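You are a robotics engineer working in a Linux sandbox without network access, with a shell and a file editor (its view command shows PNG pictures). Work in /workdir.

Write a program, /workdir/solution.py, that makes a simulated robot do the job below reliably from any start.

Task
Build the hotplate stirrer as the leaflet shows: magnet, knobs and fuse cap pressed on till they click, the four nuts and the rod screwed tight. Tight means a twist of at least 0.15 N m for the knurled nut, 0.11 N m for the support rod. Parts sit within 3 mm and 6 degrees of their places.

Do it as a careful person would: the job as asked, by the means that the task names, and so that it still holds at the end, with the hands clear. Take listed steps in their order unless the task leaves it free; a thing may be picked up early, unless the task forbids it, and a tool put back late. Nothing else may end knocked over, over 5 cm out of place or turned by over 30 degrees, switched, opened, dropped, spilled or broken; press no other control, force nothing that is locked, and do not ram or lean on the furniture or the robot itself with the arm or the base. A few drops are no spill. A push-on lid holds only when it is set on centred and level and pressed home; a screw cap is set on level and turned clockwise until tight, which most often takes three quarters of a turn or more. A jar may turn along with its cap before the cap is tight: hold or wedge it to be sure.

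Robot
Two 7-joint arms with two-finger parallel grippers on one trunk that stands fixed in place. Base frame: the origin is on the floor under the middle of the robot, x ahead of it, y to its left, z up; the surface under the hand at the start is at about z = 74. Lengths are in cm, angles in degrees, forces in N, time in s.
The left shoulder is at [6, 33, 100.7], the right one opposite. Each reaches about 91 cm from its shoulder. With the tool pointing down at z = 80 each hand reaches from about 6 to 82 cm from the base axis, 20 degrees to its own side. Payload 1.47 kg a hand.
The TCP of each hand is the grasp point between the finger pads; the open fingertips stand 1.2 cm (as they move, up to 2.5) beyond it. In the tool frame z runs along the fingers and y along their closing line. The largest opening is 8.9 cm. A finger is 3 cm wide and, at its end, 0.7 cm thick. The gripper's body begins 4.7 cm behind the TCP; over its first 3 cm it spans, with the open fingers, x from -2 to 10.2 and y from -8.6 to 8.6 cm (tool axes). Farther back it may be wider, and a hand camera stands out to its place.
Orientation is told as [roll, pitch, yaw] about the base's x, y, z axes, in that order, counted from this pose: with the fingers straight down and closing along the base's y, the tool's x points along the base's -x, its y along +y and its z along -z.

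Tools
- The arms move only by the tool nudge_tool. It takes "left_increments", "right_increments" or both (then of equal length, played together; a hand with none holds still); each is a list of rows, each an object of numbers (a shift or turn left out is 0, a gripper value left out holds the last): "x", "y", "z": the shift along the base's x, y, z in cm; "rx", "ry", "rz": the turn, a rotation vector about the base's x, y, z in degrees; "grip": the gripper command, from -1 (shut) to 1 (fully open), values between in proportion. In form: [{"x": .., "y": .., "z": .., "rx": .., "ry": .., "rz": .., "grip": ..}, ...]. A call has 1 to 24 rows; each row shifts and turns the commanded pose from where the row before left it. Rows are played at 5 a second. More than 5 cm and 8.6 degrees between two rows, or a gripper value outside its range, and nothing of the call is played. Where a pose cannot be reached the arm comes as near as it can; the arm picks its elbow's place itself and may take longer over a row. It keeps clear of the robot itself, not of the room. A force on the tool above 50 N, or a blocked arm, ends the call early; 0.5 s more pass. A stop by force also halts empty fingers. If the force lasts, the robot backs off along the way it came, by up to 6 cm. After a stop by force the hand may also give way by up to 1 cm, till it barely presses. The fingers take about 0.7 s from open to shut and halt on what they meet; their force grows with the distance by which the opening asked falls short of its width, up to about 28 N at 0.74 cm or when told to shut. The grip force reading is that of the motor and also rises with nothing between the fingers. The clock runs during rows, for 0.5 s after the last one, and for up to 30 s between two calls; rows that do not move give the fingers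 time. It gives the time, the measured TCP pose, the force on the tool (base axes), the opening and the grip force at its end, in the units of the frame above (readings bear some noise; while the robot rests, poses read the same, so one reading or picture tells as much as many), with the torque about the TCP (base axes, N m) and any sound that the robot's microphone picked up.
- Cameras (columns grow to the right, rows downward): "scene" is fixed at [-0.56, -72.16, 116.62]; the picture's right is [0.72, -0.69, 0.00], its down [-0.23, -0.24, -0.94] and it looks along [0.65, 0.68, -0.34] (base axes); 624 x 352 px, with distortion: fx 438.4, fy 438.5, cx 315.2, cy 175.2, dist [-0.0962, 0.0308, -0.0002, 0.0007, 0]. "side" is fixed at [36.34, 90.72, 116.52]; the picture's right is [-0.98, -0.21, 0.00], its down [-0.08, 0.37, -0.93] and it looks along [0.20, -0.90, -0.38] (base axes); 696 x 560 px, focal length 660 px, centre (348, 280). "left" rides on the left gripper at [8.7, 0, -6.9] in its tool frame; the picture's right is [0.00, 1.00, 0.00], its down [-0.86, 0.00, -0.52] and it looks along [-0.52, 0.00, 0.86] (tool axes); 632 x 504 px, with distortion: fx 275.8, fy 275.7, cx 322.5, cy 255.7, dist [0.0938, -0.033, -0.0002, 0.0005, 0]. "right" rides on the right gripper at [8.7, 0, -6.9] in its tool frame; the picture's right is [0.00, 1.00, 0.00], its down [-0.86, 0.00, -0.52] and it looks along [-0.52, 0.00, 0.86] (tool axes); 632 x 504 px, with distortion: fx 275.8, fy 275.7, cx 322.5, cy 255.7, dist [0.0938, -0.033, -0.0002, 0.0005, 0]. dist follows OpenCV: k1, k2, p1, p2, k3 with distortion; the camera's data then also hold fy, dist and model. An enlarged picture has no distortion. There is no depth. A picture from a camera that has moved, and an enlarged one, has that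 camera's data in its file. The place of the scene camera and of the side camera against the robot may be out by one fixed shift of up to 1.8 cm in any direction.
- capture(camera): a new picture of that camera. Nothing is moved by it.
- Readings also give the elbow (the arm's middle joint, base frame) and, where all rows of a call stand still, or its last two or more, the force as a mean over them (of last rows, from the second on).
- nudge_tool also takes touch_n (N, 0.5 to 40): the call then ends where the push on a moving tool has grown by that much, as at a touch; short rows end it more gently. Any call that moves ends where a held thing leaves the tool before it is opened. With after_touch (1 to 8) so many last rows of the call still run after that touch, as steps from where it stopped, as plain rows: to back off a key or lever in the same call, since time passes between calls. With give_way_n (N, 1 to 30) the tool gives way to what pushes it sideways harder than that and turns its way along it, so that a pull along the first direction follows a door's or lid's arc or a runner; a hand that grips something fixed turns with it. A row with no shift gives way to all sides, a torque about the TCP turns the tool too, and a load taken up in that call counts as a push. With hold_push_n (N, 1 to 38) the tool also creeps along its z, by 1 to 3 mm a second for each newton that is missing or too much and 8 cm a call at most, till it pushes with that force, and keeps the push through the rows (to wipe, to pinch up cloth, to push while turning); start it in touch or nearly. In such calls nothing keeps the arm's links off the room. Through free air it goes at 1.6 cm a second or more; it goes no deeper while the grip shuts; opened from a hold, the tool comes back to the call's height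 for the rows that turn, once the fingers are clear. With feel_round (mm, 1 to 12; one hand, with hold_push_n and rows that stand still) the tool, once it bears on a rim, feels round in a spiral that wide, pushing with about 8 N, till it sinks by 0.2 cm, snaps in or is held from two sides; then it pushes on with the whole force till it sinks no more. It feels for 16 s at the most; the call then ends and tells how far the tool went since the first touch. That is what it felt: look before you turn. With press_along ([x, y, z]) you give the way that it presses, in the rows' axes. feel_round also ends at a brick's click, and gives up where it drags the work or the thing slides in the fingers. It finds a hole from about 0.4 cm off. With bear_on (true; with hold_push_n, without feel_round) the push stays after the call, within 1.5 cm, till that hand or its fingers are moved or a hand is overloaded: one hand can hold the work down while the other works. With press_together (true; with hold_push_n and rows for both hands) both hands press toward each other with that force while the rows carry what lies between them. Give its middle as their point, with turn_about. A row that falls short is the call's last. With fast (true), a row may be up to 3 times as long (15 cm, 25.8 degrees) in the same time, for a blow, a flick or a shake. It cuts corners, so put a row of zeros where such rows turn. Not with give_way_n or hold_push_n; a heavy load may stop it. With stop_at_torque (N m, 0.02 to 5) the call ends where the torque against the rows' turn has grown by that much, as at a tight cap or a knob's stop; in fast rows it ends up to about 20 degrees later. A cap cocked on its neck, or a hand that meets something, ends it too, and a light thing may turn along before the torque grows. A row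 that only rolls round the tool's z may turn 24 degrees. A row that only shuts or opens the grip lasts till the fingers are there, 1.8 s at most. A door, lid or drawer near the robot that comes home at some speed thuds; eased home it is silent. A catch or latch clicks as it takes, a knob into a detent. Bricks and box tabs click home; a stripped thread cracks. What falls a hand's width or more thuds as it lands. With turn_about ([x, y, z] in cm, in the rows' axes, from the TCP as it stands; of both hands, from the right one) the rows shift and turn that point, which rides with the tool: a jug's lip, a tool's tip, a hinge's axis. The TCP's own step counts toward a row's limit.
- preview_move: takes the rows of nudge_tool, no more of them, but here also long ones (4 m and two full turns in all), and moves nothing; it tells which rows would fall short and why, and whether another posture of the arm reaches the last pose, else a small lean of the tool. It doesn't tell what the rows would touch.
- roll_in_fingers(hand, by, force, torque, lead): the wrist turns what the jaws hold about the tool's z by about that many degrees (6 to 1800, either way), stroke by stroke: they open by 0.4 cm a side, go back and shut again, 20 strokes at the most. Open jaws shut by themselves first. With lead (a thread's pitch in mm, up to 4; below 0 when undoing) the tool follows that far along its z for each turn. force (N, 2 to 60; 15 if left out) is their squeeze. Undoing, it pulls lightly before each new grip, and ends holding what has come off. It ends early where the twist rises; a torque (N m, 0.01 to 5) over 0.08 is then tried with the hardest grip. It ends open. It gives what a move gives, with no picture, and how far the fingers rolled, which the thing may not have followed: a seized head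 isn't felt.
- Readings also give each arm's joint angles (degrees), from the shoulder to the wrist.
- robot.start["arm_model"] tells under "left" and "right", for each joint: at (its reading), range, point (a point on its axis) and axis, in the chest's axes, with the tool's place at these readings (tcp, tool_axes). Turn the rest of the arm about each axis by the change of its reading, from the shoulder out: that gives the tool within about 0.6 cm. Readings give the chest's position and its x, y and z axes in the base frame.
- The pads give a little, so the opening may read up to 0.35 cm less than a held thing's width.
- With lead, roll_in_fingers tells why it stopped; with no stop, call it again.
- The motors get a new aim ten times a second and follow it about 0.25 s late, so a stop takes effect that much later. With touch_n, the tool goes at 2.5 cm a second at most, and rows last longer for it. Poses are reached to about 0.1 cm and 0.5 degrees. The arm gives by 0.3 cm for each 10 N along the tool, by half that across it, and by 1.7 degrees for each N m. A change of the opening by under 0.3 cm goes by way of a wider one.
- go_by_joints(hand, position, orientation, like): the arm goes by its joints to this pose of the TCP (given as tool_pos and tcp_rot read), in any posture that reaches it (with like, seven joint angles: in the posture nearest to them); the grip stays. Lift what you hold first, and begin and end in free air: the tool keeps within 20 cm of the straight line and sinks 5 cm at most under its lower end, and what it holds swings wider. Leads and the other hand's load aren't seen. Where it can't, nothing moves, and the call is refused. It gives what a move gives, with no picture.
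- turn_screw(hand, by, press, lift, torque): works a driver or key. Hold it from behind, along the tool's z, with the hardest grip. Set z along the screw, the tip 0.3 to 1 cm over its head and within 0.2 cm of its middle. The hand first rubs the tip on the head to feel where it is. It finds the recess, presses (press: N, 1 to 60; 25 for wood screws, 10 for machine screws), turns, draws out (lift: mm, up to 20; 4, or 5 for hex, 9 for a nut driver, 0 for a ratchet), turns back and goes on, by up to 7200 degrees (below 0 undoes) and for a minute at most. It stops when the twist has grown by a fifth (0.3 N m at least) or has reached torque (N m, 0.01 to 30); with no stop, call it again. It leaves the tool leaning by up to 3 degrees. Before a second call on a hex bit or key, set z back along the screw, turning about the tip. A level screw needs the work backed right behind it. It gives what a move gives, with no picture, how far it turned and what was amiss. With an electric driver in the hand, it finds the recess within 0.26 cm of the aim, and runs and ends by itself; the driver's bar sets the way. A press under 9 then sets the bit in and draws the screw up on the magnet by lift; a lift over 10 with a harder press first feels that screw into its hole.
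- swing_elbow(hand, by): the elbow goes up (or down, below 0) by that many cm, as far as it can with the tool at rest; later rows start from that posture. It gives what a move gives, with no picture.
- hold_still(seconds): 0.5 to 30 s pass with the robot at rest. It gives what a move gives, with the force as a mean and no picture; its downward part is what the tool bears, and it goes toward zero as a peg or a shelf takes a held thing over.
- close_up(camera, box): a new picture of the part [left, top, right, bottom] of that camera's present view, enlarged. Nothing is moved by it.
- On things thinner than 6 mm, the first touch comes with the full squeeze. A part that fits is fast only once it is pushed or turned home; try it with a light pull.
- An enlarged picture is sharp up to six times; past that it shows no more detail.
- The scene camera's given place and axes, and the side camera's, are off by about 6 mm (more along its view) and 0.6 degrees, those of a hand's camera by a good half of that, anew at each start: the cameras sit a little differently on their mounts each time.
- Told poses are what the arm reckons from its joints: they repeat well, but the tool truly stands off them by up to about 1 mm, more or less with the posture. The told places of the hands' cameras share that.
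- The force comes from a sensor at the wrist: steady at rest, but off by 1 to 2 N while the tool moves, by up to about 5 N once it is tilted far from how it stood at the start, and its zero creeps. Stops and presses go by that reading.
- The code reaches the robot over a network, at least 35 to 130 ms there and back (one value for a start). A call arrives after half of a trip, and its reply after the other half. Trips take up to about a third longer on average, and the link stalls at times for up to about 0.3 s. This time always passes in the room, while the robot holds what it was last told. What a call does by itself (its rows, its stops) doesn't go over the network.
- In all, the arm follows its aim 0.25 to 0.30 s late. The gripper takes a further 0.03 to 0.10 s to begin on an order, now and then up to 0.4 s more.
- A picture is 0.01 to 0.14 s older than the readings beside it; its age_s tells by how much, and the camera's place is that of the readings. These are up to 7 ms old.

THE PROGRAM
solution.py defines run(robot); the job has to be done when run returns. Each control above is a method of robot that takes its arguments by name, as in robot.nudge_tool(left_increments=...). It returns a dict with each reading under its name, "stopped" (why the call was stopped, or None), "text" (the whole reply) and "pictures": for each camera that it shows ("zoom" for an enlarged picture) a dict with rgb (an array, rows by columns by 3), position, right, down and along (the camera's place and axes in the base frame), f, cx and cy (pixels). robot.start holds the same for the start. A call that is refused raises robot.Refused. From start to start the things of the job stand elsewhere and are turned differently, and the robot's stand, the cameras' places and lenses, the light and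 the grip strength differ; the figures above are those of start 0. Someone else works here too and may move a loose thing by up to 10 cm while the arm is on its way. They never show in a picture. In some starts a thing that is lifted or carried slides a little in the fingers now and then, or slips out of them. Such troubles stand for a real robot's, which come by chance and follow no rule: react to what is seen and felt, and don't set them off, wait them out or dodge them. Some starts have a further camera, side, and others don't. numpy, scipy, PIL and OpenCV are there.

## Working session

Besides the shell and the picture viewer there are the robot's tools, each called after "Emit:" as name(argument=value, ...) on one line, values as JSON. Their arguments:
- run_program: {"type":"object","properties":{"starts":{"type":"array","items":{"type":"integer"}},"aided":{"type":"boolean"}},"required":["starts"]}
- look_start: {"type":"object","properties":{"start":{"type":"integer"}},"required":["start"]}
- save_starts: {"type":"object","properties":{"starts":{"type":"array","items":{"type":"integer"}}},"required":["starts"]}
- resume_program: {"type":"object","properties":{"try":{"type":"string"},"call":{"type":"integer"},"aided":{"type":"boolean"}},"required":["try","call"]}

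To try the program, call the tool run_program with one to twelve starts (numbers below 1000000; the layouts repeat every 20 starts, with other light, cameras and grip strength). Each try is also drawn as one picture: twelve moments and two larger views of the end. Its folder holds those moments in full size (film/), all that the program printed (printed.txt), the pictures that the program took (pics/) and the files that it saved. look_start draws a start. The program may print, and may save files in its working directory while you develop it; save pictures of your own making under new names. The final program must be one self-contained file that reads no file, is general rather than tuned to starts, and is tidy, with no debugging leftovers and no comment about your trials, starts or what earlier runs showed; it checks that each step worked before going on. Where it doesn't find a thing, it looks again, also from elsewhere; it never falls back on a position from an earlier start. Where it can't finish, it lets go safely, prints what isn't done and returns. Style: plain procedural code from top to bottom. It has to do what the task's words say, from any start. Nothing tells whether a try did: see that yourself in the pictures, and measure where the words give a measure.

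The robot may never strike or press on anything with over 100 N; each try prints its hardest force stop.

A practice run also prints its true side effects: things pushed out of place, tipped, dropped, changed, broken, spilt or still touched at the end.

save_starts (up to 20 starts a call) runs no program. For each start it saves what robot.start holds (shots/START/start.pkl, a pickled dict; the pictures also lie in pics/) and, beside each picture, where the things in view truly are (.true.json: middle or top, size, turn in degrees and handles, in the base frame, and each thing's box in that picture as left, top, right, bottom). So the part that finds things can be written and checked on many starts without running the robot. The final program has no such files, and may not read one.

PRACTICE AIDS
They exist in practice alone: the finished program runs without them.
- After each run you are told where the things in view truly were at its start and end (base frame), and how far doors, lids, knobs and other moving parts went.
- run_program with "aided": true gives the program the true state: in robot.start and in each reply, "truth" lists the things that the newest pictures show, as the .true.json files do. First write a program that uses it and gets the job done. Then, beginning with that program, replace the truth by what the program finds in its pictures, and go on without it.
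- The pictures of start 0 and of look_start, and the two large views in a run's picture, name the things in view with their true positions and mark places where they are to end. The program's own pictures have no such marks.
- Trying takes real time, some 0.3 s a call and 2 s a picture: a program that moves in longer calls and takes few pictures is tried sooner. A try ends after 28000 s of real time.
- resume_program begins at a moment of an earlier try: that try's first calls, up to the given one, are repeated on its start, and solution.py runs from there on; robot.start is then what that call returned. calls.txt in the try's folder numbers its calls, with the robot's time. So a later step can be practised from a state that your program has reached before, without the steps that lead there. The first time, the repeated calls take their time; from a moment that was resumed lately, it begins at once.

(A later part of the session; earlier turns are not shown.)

```bash
cd /workdir && cat src/90_job.py && cat src/40_room.py
```

```text
# ---------------------------------------------------------------- the job

# The steps in the leaflet's order. Each has a kind, the x, y and z of its foot in the housing once it is home,
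# the z at which it first meets its seat, and the force with which it is pushed there.
STEPS = [('fuse', 11.31, -5, 5.8, 8.0, 4), ('board', -9.0, 0, 3.6, 4.5, 6), ('motor', 2.11, 0, 1.4, 2.3, 8),
         ('cap', 11.31, -5, 7.5, 9.0, 16), ('panel', -8.9, 0, 5.8, 7.4, 5), ('magnet', 2.11, 0, 4.6, 5.55, 12),
         ('red knob', -9.6, 4.62, 6.2, 7.4, 16), ('blue knob', -9.6, -4.62, 6.2, 7.4, 16),
         ('shield', 2.11, 0, 5.8, 9.33, 4), *[('spacer', x, y, 5.95, 9.33, 4) for x, y in STUDS],
         ('heater', 2.11, 0, 7.95, 9.33, 6), *[('nut', x, y, 8.3, 9.33, 4) for x, y in STUDS],
         ('top', 2.11, 0, TOP_FOOT, 9.33, 4), ('rod', 11.31, 5, 5.8, 7.1, 4)]
CLICKING = ('cap', 'magnet', 'red knob', 'blue knob')


def new_job(robot):
    start = robot.start
    job = dict(robot=robot, read={}, things=[], hand='left', held=None, trying=None, clicked=False, housing_astray=True,
               setbacks=0, surveys=0, drags=0, failed=[], mistaken=[], tint={})
    note(job, start)
    job['shoulder'] = {hand: np.array(start['chest position']) + [6, 33 * side, 0] for hand, side in SIDE.items()}
    job['lens'] = {hand: start['pictures'][hand] for hand in SIDE}
    job['camera'] = {hand: np.linalg.inv(tool_of(job, hand)) @ make_view(job['lens'][hand])['camera'] for hand in SIDE}
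    job['camera_error'] = {hand: np.eye(4) for hand in SIDE}
    job['certainty'] = {hand: np.diag(1 / np.r_[0.07, 0.07, 0.05, np.radians([0.25] * 3)] ** 2) for hand in SIDE}
    job['calibrated'] = {hand: 0.0 for hand in SIDE}
    return job


def seat_of(job, step, z=None):
    return things_of(job, 'housing')[0]['pose'] @ pose_of([step[1], step[2], step[3] if z is None else z])


def squared_up(kind, pose, seat):
    """A seat's pose, turned as nearly like a thing's pose as the thing's symmetry allows."""
    own = heading(pose[:3, 0] + np.cross(pose[:3, 1], [0, 0, 1]))
    return flat_pose(*seat[:3, 3], own + (wrapped(heading(seat[:3, 0]) - own, SYMMETRY[kind]) if kind in SYMMETRY else 0))


def is_at(kind, pose, seat, above=0.25, aside=0.5):
    """Whether a thing stands square on a seat, or at most some way above and beside it."""
    turned = np.linalg.norm(turn_vector(squared_up(kind, pose, seat)[:3, :3] @ pose[:3, :3].T))
    return gap(pose[:3, 3], seat[:3, 3]) < aside and -0.4 < pose[2, 3] - seat[2, 3] < above and turned < 5


def set_housing(job):
    """Drags the housing by its divider to where the arms reach all its seats. Tells whether it stands there."""
    housing = fetch(job, 'housing')
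    place = housing_place(job)
    shut = any('seat' in panel for panel in things_of(job, 'panel'))
    if gap(place[:3, 3], housing['pose'][:3, 3]) < 0.9 + 0.5 * job['drags'] or job['drags'] > 4 or shut:
        # The other hand measures it too, which teaches that hand how its camera sits.
        return inspect(job, housing, [OTHER[job['hand']]])
    if any(len(things_of(job, kind)) < count for kind, count in COUNTS.items()):
        survey(job)
    for thing in in_the_way(job, place):
        if not inspect(job, thing):
            return False
        set_aside(job, thing, ['right'], [dict(housing, pose=place)])
    job['drags'] += 1
    move = plan(job, housing, grasps_of('housing', 35), [(0, place)])
    if move is None:
        raise RuntimeError('the housing cannot be taken')
    pick(job, housing, move)
    shift = place[:3, 3] - housing['pose'][:3, 3]
    shift_by(job, move['hand'], shift * (1 + 0.6 / np.linalg.norm(shift)), 0.6, touch_n=30)
    let_go(job)
    return False


def put_in(job, step, put):
    """Brings the held thing over its seat, lowers it and pushes it as deep as it goes without turning."""
    kind, _, _, foot, rim, push = step
    held, hand = job['held'], job['hand']
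    foot = THREADS[kind][0] if kind in THREADS else foot
    rise = max(rim, 5.0) + 1.2 - foot
    travel(job, hand, shifted(put, [0, 0, rise]))
    for trust in (0.2, 0, 0):
        check_hold(job)
        track_housing(job, hand, trust)
        seat = squared_up(kind, held['thing']['pose'], seat_of(job, step, foot))
        put = seat @ np.linalg.inv(held['pose'])
        settle(job, hand, shifted(put, [0, 0, rise]), held['pose'][:3, 3])
        if not move_to(job, hand, shifted(put, [0, 0, rim - foot + 0.5]), 0.4, touch_n=4):
            settle(job, hand, shifted(put, [0, 0, rim - foot + 0.5]), held['pose'][:3, 3])
            shift_by(job, hand, [0, 0, foot - rim - 0.75], 0.12, touch_n=2.5)
        margin = min(0.6 * (rim - foot), max(0.3, 0.2 * (rim - foot)))
        feel = dict(feel_round=3) if held['thing']['pose'][2, 3] > seat[2, 3] + margin else {}
        play(job, hand, [{}] * 5, hold_push_n=push, press_along=[0, 0, -1], **feel)
        if held['thing']['pose'][2, 3] < seat[2, 3] + margin or (kind in CLICKING and job['clicked']):
            return
        shift_by(job, hand, [0, 0, seat[2, 3] + rise - held['thing']['pose'][2, 3]], 0.5, touch_n=9)
    raise RuntimeError(f'the {kind} does not go into its seat')


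def press_home(job, step):
    """Presses on a thing with shut fingers till it clicks."""
    kind = step[0]
    top = seat_of(job, step, step[3] + BOUNDS[kind][5] + tip_reach(0))
    options = [(0, pose @ pose_of([0, 0, 0], DOWN)) for pose in like_poses('cap', top)]
    for hand in sorted(SIDE, key=lambda hand: hand != job['hand']):
        tool = best_tool(job, hand, options, 100, hand_points(0), [thing for thing in job['things'] if thing['kind'] != kind], 9)[1]
        if tool is not None:
            take_turn(job, hand)
            travel(job, hand, shifted(tool, [0, 0, 2]), 0)
            shift_by(job, hand, [0, 0, -2.3], 0.12, touch_n=3)
            for force in (15, 28):
                if not job['clicked']:
                    play(job, hand, [{}] * 6, hold_push_n=force)
            shift_by(job, hand, [0, 0, 4], 1.0)
            return
    raise RuntimeError(f'no hand reaches the {kind}')


def seen_home(job, thing, step):
    """Whether a thing sits in its seat, as seen from where the hand is or else from two sides."""
    kind = thing['kind']
    seat = squared_up(kind, thing['pose'], seat_of(job, step))
    thing['pose'] = seat
    view = look(job, job['hand'], middle_of(kind, seat), np.linalg.norm(BOUNDS[kind][1::2] * [1, 1, 0.5]) + 1.5, thing)
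    pose, support = fit([view], SHAPES[kind], seat, [0.05, 0.05, 0.4, 1, 1, 1], 0.25)
    return (support > 0.5 and is_at(kind, pose, seat)) or (inspect(job, thing) and is_at(kind, thing['pose'], seat))


def build_in(job, step):
    """One go at a step. Tells whether the step is done."""
    kind = step[0]
    thing = fetch(job, kind)
    home, seat = seat_of(job, step), seat_of(job, step, THREADS[kind][0] if kind in THREADS else None)
    started = is_at(kind, thing['pose'], home, seat[2, 3] - home[2, 3] + 0.25)
    job['clicked'] = job['clicked'] and started
    if kind == 'top':
        carry_top(job, thing, seat)
    elif kind in THREADS or not started:
        grasps = grasps_of(kind, 0 if kind in (*CLICKING, *THREADS, 'shield', 'heater') else 35)
        move = plan(job, thing, grasps, [(0, pose) for pose in like_poses(kind, seat) if pose[2, 2] > 0])
        if move is None and kind in ON_MAT:
            raise RuntimeError(f'no hand can bring the {kind} to its seat')
        if move is None or (move['cost'] > 6 and not thing.get('set_aside') and kind not in ON_MAT):
            set_aside(job, thing, [hand for hand in SIDE if reach_over(job, hand, seat[:3, 3] + [0, 0, 5]) > 1.5] or SIDE)
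            return False
        pick(job, thing, move)
        if not started:
            lift(job)
            put_in(job, step, move['put'])
        if kind in THREADS:
            screw_down(job, seat_of(job, step))
            thing['pose'][2, 3] = home[2, 3]
            tighten_nut(job) if kind == 'nut' else tighten_rod(job, thing)
        let_go(job)
    job['trying'] = None
    if kind == 'top':
        centre_top(job, thing)
    elif not seen_home(job, thing, step):
        raise RuntimeError(f'the {kind} is not in its seat')
    if kind in CLICKING and not job['clicked']:
        press_home(job, step)
    thing['seat'] = np.linalg.inv(things_of(job, 'housing')[0]['pose']) @ squared_up(kind, thing['pose'], seat_of(job, step))
    job['clicked'] = False
    return True


def persevere(job, step):
    """Goes at a step, with the housing in place, till it is done or has failed too often."""
    failures = (RuntimeError, job['robot'].Refused)
    troubled = False
    for _ in range(16):
        try:
            if troubled:
                recover(job)
            troubled = False
            if job['housing_astray']:
                job['housing_astray'] = not set_housing(job)
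            elif build_in(job, step):
                return
        except failures as trouble:
            print('setback:', trouble)
            troubled = True
    raise LookupError(f'the {step[0]} could not be built in')


def run(robot):
    job = new_job(robot)
    for done, step in enumerate(STEPS):
        try:
            persevere(job, step)
        except LookupError as trouble:
            print(f'Stopped: {trouble}. Not done:', ', '.join(step[0] for step in STEPS[done:]))
            break
    for hand in SIDE:
        try:
            if held_by(job, hand):
                recover(job)
            park(job, hand)
        except (RuntimeError, robot.Refused) as trouble:
            print(f'The {hand} hand is not clear:', trouble)


# ---------------------------------------------------------------- reach and room

SIDE = {'left': 1, 'right': -1}
OTHER = {'left': 'right', 'right': 'left'}
DOWN = np.diag([-1.0, 1.0, -1.0])
ARM_LENGTH, WRIST_OFFSET, HAND_LENGTH = 64.9, 7.6, 24.7


def wrist_of(job, hand, tool):
    """The middle of the wrist, which stands off the tool's axis toward the shoulder."""
    shoulder = local(tool, job['shoulder'][hand])
    return carry(tool, WRIST_OFFSET * direction(heading(shoulder)) - [0, 0, HAND_LENGTH])


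def spare_reach(job, hand, tool):
    """By how much the arm could stretch further; below 0 where it is too short, too folded or too far across the trunk."""
    arm = wrist_of(job, hand, tool) - job['shoulder'][hand]
    return min(ARM_LENGTH - np.linalg.norm(arm), np.linalg.norm(arm) - 18, (75 + SIDE[hand] * heading(arm)) / 3)


def winding(job, hand, tool):
    """How far the last joint is turned: between its stops near 5 and 355, where the camera is toward the shoulder."""
    return SIDE[hand] * heading(local(tool, job['shoulder'][hand])) % 360


def pointing_down(job, hand, position, wound, lean=0.0):
    """A tool pose with a given winding, leaning away from the shoulder."""
    away = heading(position - job['shoulder'][hand])
    return pose_of(position, turn(-lean * direction(away + 90)) @ turn([0, 0, away + SIDE[hand] * wound]) @ DOWN)


def surface(shape, step, margin):
    """Points on the solids of a shape, each with the margin that it needs as a fourth number."""
    ticks = lambda a, b: np.linspace(a, b, 2 + int((b - a) / step))
    points = []
    for x0, x1, y0, y1, z0, z1 in shape.get('blocks', ()):
        grid = np.stack(np.meshgrid(ticks(x0, x1), ticks(y0, y1), ticks(z0, z1)), -1).reshape(-1, 3)
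        points += list(grid[((grid == [x0, y0, z0]) | (grid == [x1, y1, z1])).any(1)])
    for x, y, radius, z0, z1 in shape.get('posts', ()):
        points += [radius * direction(way) + [x, y, z] for way in range(0, 360, 30) for z in ticks(z0, z1)]
    return np.column_stack([points, np.full(len(points), margin)])


def hand_points(width):
    """Points all over a hand at an opening, in the tool frame."""
    blocks = finger_shape(width)['blocks']
    wrist = [[0, 0, -z, 5.2] for z in range(15, 28, 2)]
    return np.vstack([surface(dict(blocks=blocks[0::4] + blocks[1::4]), 0.45, 0.07),
                      surface(dict(blocks=blocks[2::4] + blocks[3::4]), 0.9, 0.3),
                      surface(dict(blocks=HAND_BLOCKS), 1.3, 0.7), wrist])


def distance_to(shape, points):
    """How far points, given in the frame of a shape, lie outside its solids."""
    overs = [np.maximum(np.array(block[0::2]) - points, points - block[1::2]) for block in shape.get('blocks', ())]
    overs += [np.column_stack([gap(points.T, (x, y)) - radius, np.maximum(z0 - points[:, 2], points[:, 2] - z1)])
              for x, y, radius, z0, z1 in shape.get('posts', ())]
    return np.min([np.linalg.norm(np.maximum(over, 0), axis=1) + np.minimum(over.max(1), 0) for over in overs], 0)


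def room_at(things, points, margins):
    """How much room each point has to the table and the things, beyond its margin; 2 cm at the most."""
    room = np.minimum(points[:, 2] - TABLE - margins, 2.0)
    for thing in things:
        shape, inner = SHAPES[thing['kind']], local(thing['pose'], points)
        bounds = BOUNDS[thing['kind']]
        near = np.maximum(bounds[0::2] - inner, inner - bounds[1::2]).max(1) < margins + 2
        if near.any():
            room[near] = np.minimum(room[near], distance_to(shape, inner[near]) - margins[near])
    return room


def arm_room(job, hand, tool, points, things):
    """The room of points given in the tool frame, and of the forearm."""
    wrist = wrist_of(job, hand, tool)
    along = job['shoulder'][hand] + [0, 0, 10] - wrist
    forearm = wrist + np.outer(np.arange(0, 30, 3), along / np.linalg.norm(along))
    return room_at(things, np.vstack([carry(tool, points[:, :3]), forearm]), np.r_[points[:, 3], np.full(len(forearm), 5.5)])


def ground_at(job, places):
    """The height of the table or of the mats, with all that is fixed on them, under each place."""
    heights = np.full(len(places), TABLE)
    for thing in things_of(job, 'plates mat', 'parts mat', 'tray'):
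        shape, (x, y, _) = SHAPES[thing['kind']], local(thing['pose'], places).T
        for x0, x1, y0, y1, _, top in shape['blocks'] + [(a - r, a + r, b - r, b + r, 0, z) for a, b, r, _, z in shape.get('posts', ())]:
            heights = np.maximum(heights, (TABLE + top) * ((x > x0) & (x < x1) & (y > y0) & (y < y1)))
    return heights


def things_of(job, *kinds):
    return [thing for thing in job['things'] if thing['kind'] in kinds]


def all_but(job, subject):
    return [thing for thing in job['things'] if thing is not subject]
```

```bash
cd /workdir && cat src/30_find.py
```

```text
# ---------------------------------------------------------------- finding things in pictures

# The ranges of L, a and b that a colour has once the light is evened out.
COLOURS = {
    'table': ((45, -4, 8), (80, 4, 17)), 'mat': ((36, -4, -9), (62, 3, -1.5)), 'paper': ((48, -6, -1), (100, 3, 7.5)),
    'white': ((72, -6, -3), (100, 4, 10.5)), 'black': ((0, -4, -7), (32, 5, 5)), 'red': ((15, 24, 5), (70, 90, 42)),
    'blue': ((10, -10, -90), (70, 40, -24)), 'gold': ((20, -9, 19), (100, 18, 90)), 'green': ((15, -90, 7), (70, -16, 60)),
    'teal': ((3, -25, -7), (60, -4.5, 6)), 'bright': ((69, -6, 1), (100, 4, 11))}

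# For each kind: its colour, how high over the table that lies, and the ranges of its patch's narrow and wide side.
PATCHES = {
    'housing': ('teal', 3.5, (13, 26), (20, 38)),
    'board': ('green', 1.2, (4, 7.5), (9, 15.5)), 'panel': ('white', 1.2, (6, 9.5), (11, 17.5)),
    'magnet': ('black', 1.1, (4.1, 5.8), (4.3, 7)),
    'red knob': ('red', 1.3, (2.2, 4), (2.7, 6)), 'blue knob': ('blue', 1.3, (2.2, 4), (2.7, 6)),
    'nut': ('gold', 0.9, (1.1, 2.9), (1.8, 4)), 'cap': ('black', 1.3, (1.7, 3.1), (1.9, 5)),
    'spacer': ('bright', 1.8, (0.8, 2.3), (1.1, 4.2))}

# Where the other things belong on their mat.
ON_MAT = {'top': (8.5, -8.5, 2.2), 'shield': (-8.5, 8.5, 2.2), 'heater': (8.5, 8.5, 2.2), 'rod': (-5.8, -12.5, MAT),
          'fuse': (-4.0, -4.5, MAT)}

# The smallest turn about its z after which a thing is the same again; 0 for round things.
SYMMETRY = {'housing': 360, 'board': 360, 'panel': 360, 'shield': 90, 'heater': 90, 'top': 90}
ONE_WAY_UP = ('cap', 'red knob', 'blue knob', 'nut')

CHART = np.stack(np.meshgrid(np.arange(10, 120, 0.5), np.arange(-85, 85, 0.5), TABLE + 0.3, indexing='ij'), -1)[:, :, 0]


def tip_reach(width):
    """How far the fingertips stand beyond the TCP at an opening."""
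    return np.sqrt(5.5 ** 2 - (width / 2 - 0.89) ** 2) - 2.96


def finger_shape(width):
    """Both fingers in the tool frame, with the edges that the hand's camera sees."""
    tip, lines, blocks = tip_reach(width), [], []
    for side in (-1, 1):
        y = lambda beyond: side * (width / 2 + beyond)
        lines += [(1.567, y(0.7), tip - 0.15, 1.567, y(0.7), tip - 1.0), (1.567, y(0.25), tip, 1.567, y(0.55), tip),
                  (1.1, y(0), tip + 0.12, -1.1, y(0), tip + 0.12), (-1.474, y(0), tip - 0.5, -1.474, y(0), tip - 3.4),
                  (0.76, y(1.4), tip - 1.5, 0.76, y(1.4), tip - 3.0)]
        for half, thick, start, end in ((1.55, 0.7, 3.6, 0), (0.8, 1.4, 4.5, 1.0), (1.0, 2.5, 5.5, 3.4)):
            blocks.append((-half, half, *sorted((y(0), y(thick))), tip - start, tip - end))
        blocks.append((-1.3, 1.3, *sorted((side * 1.0, side * (4.5 + 0.4 * width))), -6.5, tip - 5.0))
    return dict(step=0.1, rough=0.02, lines=lines, blocks=blocks)


def camera_error(view, width):
    """How a hand's camera sits off its told place, from a view of the fingers given in the tool frame."""
    shape = dict(finger_shape(width), blocks=[])
    guesses = scan(view, shape, [pose_of([0, 0, z]) for z in np.arange(-1.2, 1.25, 0.1)], 1.3, 0.06)
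    seen, support = best_fit([view], shape, best_of(guesses, 4), [0.4, 0.4, 0.4, 0.3, 0.3, 0.3], 0.08)
    # The pads' visible edges lie a little behind the ends of the fingers.
    true_camera = shifted(np.linalg.inv(seen) @ view['camera'], [0.05, 0, -0.28])
    return np.linalg.inv(view['camera']) @ true_camera, support


def table_tint(views):
    """The table's colour in one camera, scaled to a green of 1."""
    pixels = np.concatenate([cv2.blur(view['rgb'], (5, 5))[::4, ::4].reshape(-1, 3) for view in views]).astype(float)
    warmth = (pixels[:, 0] - pixels[:, 2]) / (pixels.sum(1) + 1)
    pale = (pixels.min(1) > 60) & (warmth < 0.17)
    warm = pixels[pale & (warmth > np.percentile(warmth[pale], 85))]
    return np.median(warm / warm[:, 1:2], 0).astype(np.float32)


def sort_colours(view, tint):
    """Adds to a view the mask of each colour, and the mask of all that the hand does not cover."""
    rows, columns = view['rgb'].shape[:2]
    grid = np.stack(np.meshgrid(np.arange(2, columns, 4), np.arange(2, rows, 4)), -1)
    ground = on_level(view, grid, TABLE).reshape(-1, 3)
    covered = behind(*view['hidden_by'][0], ground, view['camera'][:3, 3], 0.25).reshape(grid.shape[:2])
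    view['open'] = cv2.resize(np.uint8(~covered), (columns, rows), interpolation=cv2.INTER_NEAREST)
    rgb = cv2.GaussianBlur(view['rgb'].astype(np.float32), (0, 0), 0.7) / tint
    ratios, green = rgb[..., ::2] / (rgb[..., 1:2] + 0.5), rgb[..., 1]
    table = (np.abs(ratios - 1).max(2) < 0.035) * (green > 60) * view['open']
    mat = (np.abs(ratios - [0.89, 1.21]).max(2) < 0.035) * (green > 45) * view['open'] * 0.1
    sums = np.dstack([green * (table + mat / 0.74) + 0.015, table + mat + 0.0001]).astype(np.float32)
    sums = cv2.resize(cv2.GaussianBlur(cv2.resize(sums, (40, 32), interpolation=cv2.INTER_AREA), (0, 0), 4), (columns, rows))
    even = rgb * (sums[..., 1] / sums[..., 0])[..., None] * np.float32([170, 160, 140]) / 255
    lab = cv2.cvtColor(np.clip(even, 0, 1), cv2.COLOR_RGB2Lab)
    view['masks'] = {name: ((lab >= low) & (lab <= high)).all(2) * view['open'] for name, (low, high) in COLOURS.items()}
    view['warmth'] = lab[..., 2]
    view['masks']['bright'] &= lab[..., 0] > cv2.medianBlur(np.uint8(lab[..., 0]), 31) + 7


def patches_of(view, kind):
    """The middle of each patch in a view that has the colour and the size of a kind."""
    colour, height, narrow, wide = PATCHES[kind]
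    size = 9 if kind == 'housing' else 3
    mask = cv2.morphologyEx(view['masks'][colour], cv2.MORPH_CLOSE, np.ones((size, size), np.uint8))
    cv2.drawContours(mask, cv2.findContours(mask, cv2.RETR_EXTERNAL, cv2.CHAIN_APPROX_NONE)[0], -1, 1, -1)
    mask = cv2.morphologyEx(mask, cv2.MORPH_OPEN, np.ones((5, 5) if narrow[0] > 1.5 else (3, 3), np.uint8))
    found = []
    for contour in cv2.findContours(mask, cv2.RETR_EXTERNAL, cv2.CHAIN_APPROX_NONE)[0]:
        points = on_level(view, contour[:, 0], TABLE + height)[:, :2].astype(np.float32)
        (x, y), (a, b), angle = cv2.minAreaRect(points)
        sized = narrow[0] < min(a, b) < narrow[1] and wide[0] < max(a, b) < wide[1]
        if sized and cv2.contourArea(points) > 0.45 * a * b and gap((x, y), view['camera'][:3, 3]) < 60:
            found.append(np.array([x, y, TABLE + height]))
    return found


def motors_in(view):
    """The middle of each place in a view that has the motor's outline, with brass in the centre."""
    places = CHART[::12, ::12].reshape(-1, 3)
    places = places[in_picture(view, project(view, places)[0], -20) & (gap(places.T, view['camera'][:3, 3]) < 55)]
    spots = [[0, 0, 3.1]] + [1.4 * direction(way) + [0, 0, 3.0] for way in range(0, 360, 45)]
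    found = []
    for pose in best_of(scan(view, SHAPES['motor'], [pose_of(place) for place in places], 3.1, 0.2), 10):
        warmth = sample(cv2.blur(view['warmth'], (3, 3)), project(view, carry(pose, spots))[0][None])[0]
        if warmth[0] > np.median(warmth[1:]) + 3 and np.median(warmth[1:]) < 4:
            found.append(middle_of('motor', pose))
    return found


def chart_of(views):
    """For table, mat and paper: in what share of the views each cell of the chart has that colour."""
    sums = 0
    for view in views:
        pixels = project(view, CHART)[0]
        layers = np.dstack([view['masks'][name] for name in ('table', 'mat', 'paper')] + [view['open']])
        sums = sums + sample(layers.astype(np.float32), pixels) * in_picture(view, pixels)[..., None]
    return dict(zip(('table', 'mat', 'paper'), np.moveaxis(sums[..., :3] / np.maximum(sums[..., 3:], 0.5), 2, 0)))


def best_rectangle(chart, colour, depth, width, allowed):
    """The pose at which a rectangle of a colour stands out best from the table, and how well (0 to 1)."""
    best = (None, 0.0)
    for yaw in range(-20, 21, 2):
        cells = local(flat_pose(0, 0, 0, yaw), np.stack(np.meshgrid(*[np.arange(-26, 26.1, 0.5)] * 2, 0, indexing='ij'), -1))
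        outside = (np.abs(cells[:, :, 0, :2]) - [depth / 2, width / 2]).max(2)
        kernel = -np.sign(outside) * (np.abs(outside) < 2)
        scores = cv2.filter2D(chart[colour] - chart['table'], -1, kernel / np.abs(kernel).sum(), borderType=cv2.BORDER_CONSTANT)
        cell = np.unravel_index((scores * allowed).argmax(), scores.shape)
        if scores[cell] > best[1]:
            best = (flat_pose(*CHART[cell][:2], TABLE, yaw), scores[cell])
    return best


def stances(kind):
    """The ways in which a loose thing may be turned."""
    if kind in SYMMETRY:
        return [turn([0, 0, yaw]) for yaw in range(0, SYMMETRY[kind], 4)]
    steepest = 0 if kind in ('fuse', 'rod') else 36 if kind in ('motor', 'magnet') else 90
    return [turn([0, 0, way]) @ turn([0, tilt, 0]) for tilt in range(0, steepest + 1, 18)
            for way in np.linspace(0, 360, max(1, int(20 * np.sin(np.radians(tilt)))), endpoint=False)]


def measure(views, kind, middle, span):
    """The pose of a thing whose middle lies within a span of the given point, and the share of its edges found."""
    shape = SHAPES[kind]
    step = max(0.6 * shape['step'], span / 15)
    guesses = [centred(kind, middle, axes) for axes in stances(kind)]
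    results = scan_together(views, shape, guesses, span, step)
    guesses = best_of(results, 4)
    stands = kind in ('housing', 'fuse', 'rod')
    if SYMMETRY.get(kind) == 360:
        # Turned end for end, such a thing shows much the same edges, so both ways round are tried.
        guesses += best_of([result for result in results if result[1][:3, 0] @ guesses[0][:3, 0] < 0], 2)
    if not stands:
        tips = [np.eye(3)] + [turn(7 * direction(way)) for way in range(0, 360, 60)]
        tipped = [centred(kind, middle_of(kind, guess), tip @ guess[:3, :3]) for guess in guesses for tip in tips]
        guesses = best_of(scan_together(views, shape, tipped, 0.8, max(0.08, 0.5 * shape['step'])), 4) + guesses[4:]
    slack = [0.7, 0.7, 0.7, 0.2, 0.2, 4] if stands else [0.7, 0.7, 0.7, 10, 10, 10]
    pose, support = best_fit(views, shape, guesses, slack, 1.3 * step)
    if support < 0.65 and kind == 'rod':
        # The rod has play in its stand, where it stays leaning once it is touched.
        guesses = [centred(kind, middle, turn(tilt * direction(way))) for tilt in (4, 7, 10) for way in range(0, 360, 120 // tilt)]
        leaning = best_fit(views, shape, best_of(scan_together(views, shape, guesses, 3.0, 0.2), 5), [0.5, 0.5, 0.5, 3, 3, 3], 0.3)
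        if leaning[1] > max(0.6, support + 0.2) and tilt_of(leaning[0]) > 2:
            return leaning
    if support < 0.85 and BOUNDS[kind][1] > 2:
        # The height is what the pictures tell least well, so other heights along the line of sight are tried too.
        sight = pose[:3, 3] - np.mean([view['camera'][:3, 3] for view in views], 0)
        guesses = [shifted(start, rise * sight / sight[2]) for start in (pose, guesses[0]) for rise in (-1.2, -0.8, -0.4, 0, 0.4, 0.8, 1.2)]
        guesses = best_of(scan_together(views, shape, guesses, 0.6, 0.15), 3) + guesses[:7]
        pose, support = best_fit(views, shape, guesses, slack, 0.4)
    if tilt_of(pose) < 25:
        level = centred(kind, middle_of(kind, pose), turn([0, 0, heading(pose[:3, 0])]))
        level, level_support = fit(views, shape, level, [0.3, 0.3, 0.3, 0.01, 0.01, 2], 0.1 if tilt_of(pose) < 1.5 else 0.25)
        if tilt_of(pose) < (1.5 if kind in SYMMETRY else 4) or level_support > support - 0.05:
            return level, level_support
    return pose, support


def end_for_end(kind, pose):
    return centred(kind, middle_of(kind, pose), pose[:3, :3] @ turn([180, 0, 0]))


def right_way_round(views, kind, pose, expected):
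    """The pose of a thing with its proper top as its top. An open end has a dark middle, a nut's underside a countersink."""
    radius, height = BOUNDS[kind][[1, 5]]
    ends = [pose, end_for_end(kind, pose)]
    eyes = [(local(end, view['camera'][:3, 3]) - [0, 0, height], view, index) for view in views for index, end in enumerate(ends)]
    _, best_view, index = max(eyes, key=lambda eye: eye[0][2] / np.linalg.norm(eye[0]))

    def lightness(view, *sizes):
        circles = [[size * direction(way) + [0, 0, height] for way in range(0, 360, 15)] for size in sizes]
        return sample(view['lab'], project(view, carry(ends[index], circles))[0])[..., 0]

    if kind != 'nut':
        is_top = np.median(lightness(best_view, 0.15)) > 0.55 * np.median(lightness(best_view, 0.85 * radius))
    elif tilt_of(ends[index]) > 50:
        is_top = ends[index][:3, 2] @ expected[:3, 2] > 0
    else:
        is_top = all(np.median(np.abs(lightness(view, 0.38) - lightness(view, 0.52)))
                     < 0.24 * np.percentile(lightness(view, 0.55, 0.7, 0.85), 90) for view in views)
    return ends[index if is_top else 1 - index]


def covered(things, view, point, margin=0.15):
    """Whether a known thing other than a mat stands at a point, or in front of it."""
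    eye = view['camera'][:3, 3]
    beyond = point + (point - eye) * 0.9 / np.linalg.norm(point - eye)
    return any(behind(dict(blocks=[BOUNDS[thing['kind']]]) if thing['kind'] in SYMMETRY else SHAPES[thing['kind']],
                      thing['pose'], [beyond], eye, margin)[0] for thing in things if not thing['kind'].endswith('mat'))


def showing(views, point, count):
    """The few views that show a point largest."""
    def size(view):
        pixel, scale = project(view, point)
        shown = in_picture(view, pixel, 2 * scale) and view['open'][int(pixel[1]), int(pixel[0])]
        return -scale * shown
    return [view for view in sorted(views, key=size)[:count] if size(view) < 0]


def hints_of(view, kind, things):
    """The points in a view at which the middle of a thing of a kind may lie."""
    if kind in PATCHES:
        hints = patches_of(view, kind)
    elif kind in ON_MAT:
        mats = [thing['pose'] for thing in things if thing['kind'] == 'plates mat']
        hints = [middle_of(kind, mat @ pose_of(ON_MAT[kind])) for mat in mats]
    else:
        hints = motors_in(view)
    return [hint for hint in hints if kind in ON_MAT or not covered(things, view, hint)]


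def sightings(views, kind, things):
    """The poses at which things of a kind seem to be, apart from the known things; the likeliest first."""
    radius = BOUNDS[kind][1]
    groups = []
    for view in views:
        for hint in hints_of(view, kind, things):
            group = next((group for group in groups if gap(group[0][1], hint) < radius + 0.8), None)
            if group is None:
                groups.append(group := [])
            group.append((project(view, hint)[1] ** 2, hint))
    results = []
    for group in groups:
        weights, hints = zip(*group)
        middle = np.average(hints, 0, weights)
        seen_in = showing([view for view in views if kind in ON_MAT or not covered(things, view, middle)], middle, 3)
        if not seen_in:
            continue
        if radius > 2 or kind == 'rod':
            pose, merit = measure(seen_in, kind, middle, 3.0 if kind == 'housing' else 1.5)
        else:
            pose = centred(kind, middle, np.eye(3))
            merit = min(1.0, sum(weights) / sum(project(view, middle)[1] ** 2 for view in seen_in)) + 0.01 * len(hints)
        if merit > 0.3 and pose[2, 3] > TABLE - 1.2:
            results.append((merit, pose))
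    return sorted(results, key=lambda result: -result[0])


def find_furniture(views, chart):
    """The mats, the trays and the leaflet, as far as the views show them."""
    x, y = CHART[..., 0], CHART[..., 1]
    papered = cv2.blur(chart['paper'], (71, 19)) > 0.6
    things = []
    for kind, colour, depth, width, allowed in (
            ('plates mat', 'mat', 33, 33, (x > 35) & (y > 5)), ('parts mat', 'mat', 33, 33, (x > 35) & (y < -5)),
            ('tray', 'mat', 42.6, 14, (x > 55) & (y > 35)), ('tray', 'mat', 42.6, 14, (x > 55) & (y < -35)),
            ('leaflet', 'paper', 12, 42, (x > 60) & (x < 104) & (np.abs(y) < 25) & papered)):
        pose, contrast = best_rectangle(chart, colour, depth, width, allowed)
        if contrast > 0.2:
            pose = pose @ pose_of([-depth / 2 if kind == 'leaflet' else 0, 0, 0])
            things.append(dict(kind=kind, pose=fit(views, SHAPES[kind], pose, [1.5, 1.5, 0.01, 0.01, 0.01, 3], 1.0)[0]))
    return things
```

```bash
cd /workdir && cat src/70_handle.py
```

```text
# ---------------------------------------------------------------- surveying

# How many there are of each kind, in the order in which they are told apart best.
COUNTS = {'housing': 1, 'top': 1, 'shield': 1, 'heater': 1, 'rod': 1, 'fuse': 1, 'board': 1, 'panel': 1, 'magnet': 1,
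          'motor': 1, 'red knob': 1, 'blue knob': 1, 'nut': 4, 'cap': 1, 'spacer': 4}

# Two rounds of lookouts for the left hand, mirrored for the right: x, y, z, lean and winding.
LOOKOUTS = [[(38, 23, 104, 0, 15), (60, 23, 104, 0, 15), (60, 23, 104, 25, 15)],
            [(48, 44, 102, 0, 15), (76, 33, 101, 35, 15), (44, 6, 102, 0, 40), (68, 12, 104, 25, 170)]]


def calibrate(job, hand):
    """Finds how a hand's camera sits on its mount, from the open fingers in its picture."""
    view = make_view(job['robot'].close_up(camera=hand, box=[130, 270, 510, 504])['pictures']['zoom'])
    error, support = camera_error(dict(view, camera=job['camera'][hand]), width_of(job, hand))
    if support > job['calibrated'][hand]:
        job['camera_error'][hand], job['calibrated'][hand] = error, support


def survey(job):
    """Looks over the table with both hands, from new places each time, and lists the things that are not known yet."""
    rounds = job['surveys']
    job['surveys'] += 1
    views = []
    for hand in SIDE:
        take_turn(job, hand)
        own = []
        for x, y, z, lean, wound in LOOKOUTS[rounds % 2]:
            aside = 5 * direction(100 * rounds) * (rounds > 1)
            travel(job, hand, within_reach(job, hand, pointing_down(job, hand, [x, y * SIDE[hand], z] + aside, wound, lean)), 8.88)
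            if job['calibrated'][hand] < 0.6:
                calibrate(job, hand)
            own.append(look(job, hand))
        tint = job['tint'].setdefault(hand, table_tint(own))
        for view in own:
            sort_colours(view, tint)
            view['hidden_by'] = view['hidden_by'][:1]
        views += own
    if not things_of(job, 'plates mat') or not things_of(job, 'parts mat'):
        job['chart'] = chart_of(views)
        job['things'] += [thing for thing in find_furniture(views, job['chart']) if not things_of(job, thing['kind'])]
    for kind, count in COUNTS.items():
        missing = count - len(things_of(job, kind))
        if missing > 0:
            found = [(merit - 0.4 * sum(gap(pose[:3, 3], place) < 2 for place in job['mistaken']), pose)
                     for merit, pose in sightings(views, kind, job['things'])]
            job['things'] += [dict(kind=kind, pose=pose) for pose in best_of(found, missing)]


def set_pose(job, thing, pose):
    """Notes where a thing is. What is built into the housing moves with it."""
    thing['pose'] = pose
    for other in job['things']:
        if thing['kind'] == 'housing' and 'seat' in other:
            other['pose'] = pose @ other['seat']


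def plausible(job, views, kind, pose):
    """Whether a fit can be the thing itself, and not just like edges of something else."""
    if kind == 'top':
        pixels = project(views[0], carry(pose, [[x, y, BOUNDS['top'][5]] for x in range(-4, 5) for y in range(-4, 5)]))[0]
        dark, light = np.percentile(sample(views[0]['lab'], pixels[None])[0, :, 0], [20, 80])
        return dark > max(40, 0.8 * light)
    lures = things_of(job, 'leaflet', 'rod') if kind != 'rod' else []
    return pose[2, 3] > TABLE - 1 and room_at(lures, middle_of(kind, pose)[None], np.zeros(1))[0] > 0.3


def forget(job, thing):
    job['things'] = all_but(job, thing)
    job['mistaken'].append(middle_of(thing['kind'], thing['pose']))


def grounded(job, views, kind, pose):
    """The pose of a level thing, set down on what it stands on. Where that is sure, the camera's seat is learnt too."""
    x0, x1, y0, y1 = BOUNDS[kind][:4] + [-0.4, 0.4, -0.4, 0.4]
    levels = np.unique(ground_at(job, carry(pose, [[x, y, 0] for x in (x0, 0, x1) for y in (y0, 0, y1)])))
    near = 0.5 if len(levels) == 1 else 0.29
    if kind in ('rod', 'fuse') and levels.max() > TABLE + MAT:
        levels, near = [TABLE + MAT], 3.0
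    rise = min(np.subtract(levels, pose[2, 3]), key=abs)
    if abs(rise) > near:
        return pose
    if near != 0.5 or kind in ON_MAT:
        return fit(views, SHAPES[kind], shifted(pose, [0, 0, rise]), [0.3, 0.3, 0.001, 0.01, 0.01, 2], 0.2)[0]
    hand = job['hand']
    pose, job['certainty'][hand] = fit_with_camera(views, SHAPES[kind], shifted(pose, [0, 0, rise]), job['certainty'][hand])
    job['camera_error'][hand] = np.linalg.solve(views[0]['tool'] @ job['camera'][hand], views[0]['camera'])
    return pose


def inspect(job, thing, hands=SIDE):
    """Measures a thing from near by, from two sides. Forgets it, and tells so, if it is not there."""
    kind = thing['kind']
    middle, radius = middle_of(kind, thing['pose']), np.linalg.norm(BOUNDS[kind][1::2] * [1, 1, 0.5])
    distance = float(np.clip(9 + radius, 11, 18))
    span = min(7.0, 2.0 + radius) if thing.pop('fallen', False) else 2.0
    hands = sorted(SIDE, key=lambda hand: (hand not in hands, max(60, gap(middle, job['shoulder'][hand])) + 3 * (hand != job['hand'])))
    hand, tools = next(((hand, tools) for hand in hands if len(tools := viewpoints(job, hand, thing, distance)) == 2), (None, ()))
    views = []
    for tool in tools:
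        take_turn(job, hand)
        travel(job, hand, tool)
        views.append(look(job, hand, middle, radius + span + 0.5, thing))
    job['views'] = views
    pose, support = measure(views, kind, middle, span) if views else (None, 0)
    if support > (0.4 if kind == 'housing' else 0.5) and plausible(job, views, kind, pose):
        pose = grounded(job, views, kind, pose) if tilt_of(pose) < 0.5 else pose
        set_pose(job, thing, right_way_round(views, kind, pose, thing['pose']) if kind in ONE_WAY_UP else pose)
        return True
    forget(job, thing)
    return False


def fetch(job, kind):
    """A loose thing of a kind, freshly measured; the one last handled comes first."""
    for searches in range(5):
        if searches:
            survey(job)
        loose = [thing for thing in things_of(job, kind) if 'seat' not in thing]
        for thing in sorted(loose, key=lambda thing: (not thing.get('handled'), thing['pose'][0, 3])):
            thing['goes'] = thing.get('goes', 0) + 1
            if thing['goes'] > 3 and 'felt' not in thing and kind in ('spacer', 'nut', 'cap'):
                forget(job, thing)
            elif inspect(job, thing):
                return thing
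    raise LookupError(f'no {kind} was found')


def track_housing(job, hand, trust):
    """Measures the housing anew from where the hand is. Its last pose is preferred by some share of the edges."""
    housing, slack = things_of(job, 'housing')[0], [0.3, 0.3, 0.001, 0.001, 0.001, 1.5]
    view = look(job, hand, subject=housing)
    pose, support = fit([view], SHAPES['housing'], housing['pose'], slack, 0.25)
    turned = [housing['pose'] @ flat_pose(0, 0, 0, yaw) for yaw in np.arange(-4, 4.1, 0.5)]
    other = best_fit([view], SHAPES['housing'], best_of(scan(view, SHAPES['housing'], turned, 1.2, 0.12), 3), slack, 0.25)
    if other[1] > support + trust * (support > 0.5):
        pose, support = other
    if support < 0.4:
        job['housing_astray'] = True
        raise RuntimeError('the housing is not where it was')
    set_pose(job, housing, pose)


# ---------------------------------------------------------------- handling

def pick(job, thing, move):
    """Shuts the fingers on a thing, as a planned move says."""
    hand, take, grasp = move['hand'], move['take'], move['grasp']
    take_turn(job, hand)
    job['trying'] = (hand, take)
    ready = within_reach(job, hand, take @ pose_of([0, 0, -6.5 if thing['kind'] == 'rod' else -3.5]))
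    travel(job, hand, ready, grasp['opening'])
    settle(job, hand, ready)
    thing['handled'] = True
    touched = move_to(job, hand, take, 0.35, touch_n=4)
    if touched and off_by(tool_of(job, hand), take) < 1.0:
        play(job, hand, [grip_row(grasp['width'] + 0.3)])
        touched = move_to(job, hand, take, 0.2, touch_n=4)
    if touched:
        raise RuntimeError(f"the fingers met something at the {thing['kind']}")
    settle(job, hand, take)
    play(job, hand, [grip_row(0)])
    if not -0.45 < width_of(job, hand) - grasp['width'] < 0.25 or width_of(job, hand) < 0.02:
        raise RuntimeError(f"the fingers missed the {thing['kind']}")
    job['held'] = dict(hand=hand, thing=thing, pose=np.linalg.inv(grasp['pose']), width=width_of(job, hand))
    job['held']['origin'] = take @ job['held']['pose']
    thing['felt'] = True
    job['trying'] = (hand, move['put'])


def lift(job):
    held = job['held']
    if shift_by(job, held['hand'], [0, 0, 2.0], 0.4, touch_n=9):
        let_go(job)
        raise RuntimeError(f"the {held['thing']['kind']} is caught")


def let_go(job):
    """Opens the fingers a little and draws them back."""
    hand = job['hand']
    kind = job['held']['thing']['kind'] if job['held'] else None
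    job['held'] = None
    play(job, hand, [grip_row(width_of(job, hand) + (1.5 if kind in ('shield', 'housing') else LOOSE))])
    move_to(job, hand, within_reach(job, hand, tool_of(job, hand) @ pose_of([0, 0, -6.5 if kind == 'rod' else -4])), 1.0)


def set_down(job, put):
    """Lowers the held thing till the tool is at a pose, or till it touches, and lets go."""
    hand = job['hand']
    travel(job, hand, shifted(put, [0, 0, 2.0]))
    settle(job, hand, shifted(put, [0, 0, 2.0]))
    shift_by(job, hand, [0, 0, -2.05], 0.15, touch_n=3)
    if job['held']['thing']['kind'] in ('rod', 'fuse') and tool_of(job, hand)[2, 3] > put[2, 3] + 0.4:
        play(job, hand, [{}] * 5, hold_push_n=4, press_along=[0, 0, -1], feel_round=3)
    let_go(job)


def set_aside(job, thing, hands, shunned=()):
    """Stands a thing upright on a free place, where one of the hands can take it from above."""
    kind, places = thing['kind'], free_places(job, thing, hands, list(shunned))
    lying = [(cost, centred(kind, carry(pose, [0, 0, BOUNDS[kind][1]]), pose[:3, :3] @ turn([0, 90, 0]))) for cost, pose in places]
    on_head = tilt_of(thing['pose']) > 130
    if on_head:
        # What stands on its head gets only as far as its side in one go.
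        thing['pose'] = end_for_end(kind, thing['pose'])
        places = [(cost + 2 * drop, shifted(pose, [0, 0, drop])) for cost, pose in lying for drop in (0, 0.6, 1.2)]
    move = plan(job, thing, grasps_of(kind, 55, 1.2 if kind == 'nut' else 0.55), places)
    if move is None and kind not in SYMMETRY and tilt_of(thing['pose']) > 50:
        # What lies too awkwardly to be stood up is first laid down anew, with its top toward the robot.
        places = [(cost, pose) for cost, pose in lying if pose[0, 2] < -0.4 and pose[:3, 2] @ thing['pose'][:3, 2] < 0.8]
        move = plan(job, thing, end_grasps(kind), [(cost, like) for cost, pose in places for like in like_poses(kind, pose)])
    if move is None:
        raise RuntimeError(f'the {kind} cannot be taken where it is')
    pick(job, thing, move)
    lift(job)
    set_down(job, move['put'])
    thing['set_aside'] = True
    if on_head:
        thing['pose'] = end_for_end(kind, thing['pose'])


def check_hold(job):
    """Measures how the held thing sits in the fingers."""
    held = job['held']
    kind, tool = held['thing']['kind'], tool_of(job, held['hand'])
    shape, guess = SHAPES[kind], tool @ held['pose']
    view = look(job, held['hand'], middle_of(kind, guess), np.linalg.norm(BOUNDS[kind][1::2] * [1, 1, 0.5]) + 1.5, held['thing'])
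    swivel = 3.0 if kind in SYMMETRY else 1.0 if kind == 'rod' else 0.2
    pose, support = fit([view], shape, guess, [0.15, 0.05, 0.04, swivel, swivel, swivel], 0.7 if kind == 'shield' else 0.2, tool[:3, :3])
    slid = [(tool @ pose_of([x, 0, z + 2], turn([0, swing, 0])) @ pose_of([0, 0, -2]) @ held['pose'])
            for x, z, swing in product((-0.3, 0, 0.3), (0, 0.3, 0.6, 1.0), (-14, -7, 0, 7, 14))]
    for guess in best_of(scan(view, shape, slid, 0.1, 0.1), 3) if support < 0.65 else ():
        other, other_support = fit([view], shape, guess, [0.3, 0.05, 0.3, swivel, 6, swivel], 0.2, tool[:3, :3])
        if other_support > support + 0.12:
            pose, support = other, other_support
    if support < 0.35:
        raise RuntimeError(f'the {kind} is not seen in the fingers')
    held['thing']['pose'], held['pose'] = pose, np.linalg.inv(tool) @ pose


def recover(job):
    """After a setback: puts back what is held, or else draws the hand back."""
    job['setbacks'] += 1
    if job['trying']:
        job['failed'].append(job['trying'])
    job['trying'] = None
    if job['held']:
        set_down(job, job['held']['origin'] @ np.linalg.inv(job['held']['pose']))
    else:
        let_go(job)
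```

```bash
cd /workdir; ls runs | tail -30
```

```text
026_start175
026_start176
026_start177
026_start178
026_start179
027_start107
027_start113
027_start161
027_start164
027_start165
027_start179
028_start100
028_start107
028_start113
028_start153
028_start161
028_start165
029_start1000
029_start1002
029_start1003
029_start1004
029_start1007
029_start1008
029_start1009
029_start1010
029_start1012
029_start1013
029_start1017
029_start1019
030_start0
```

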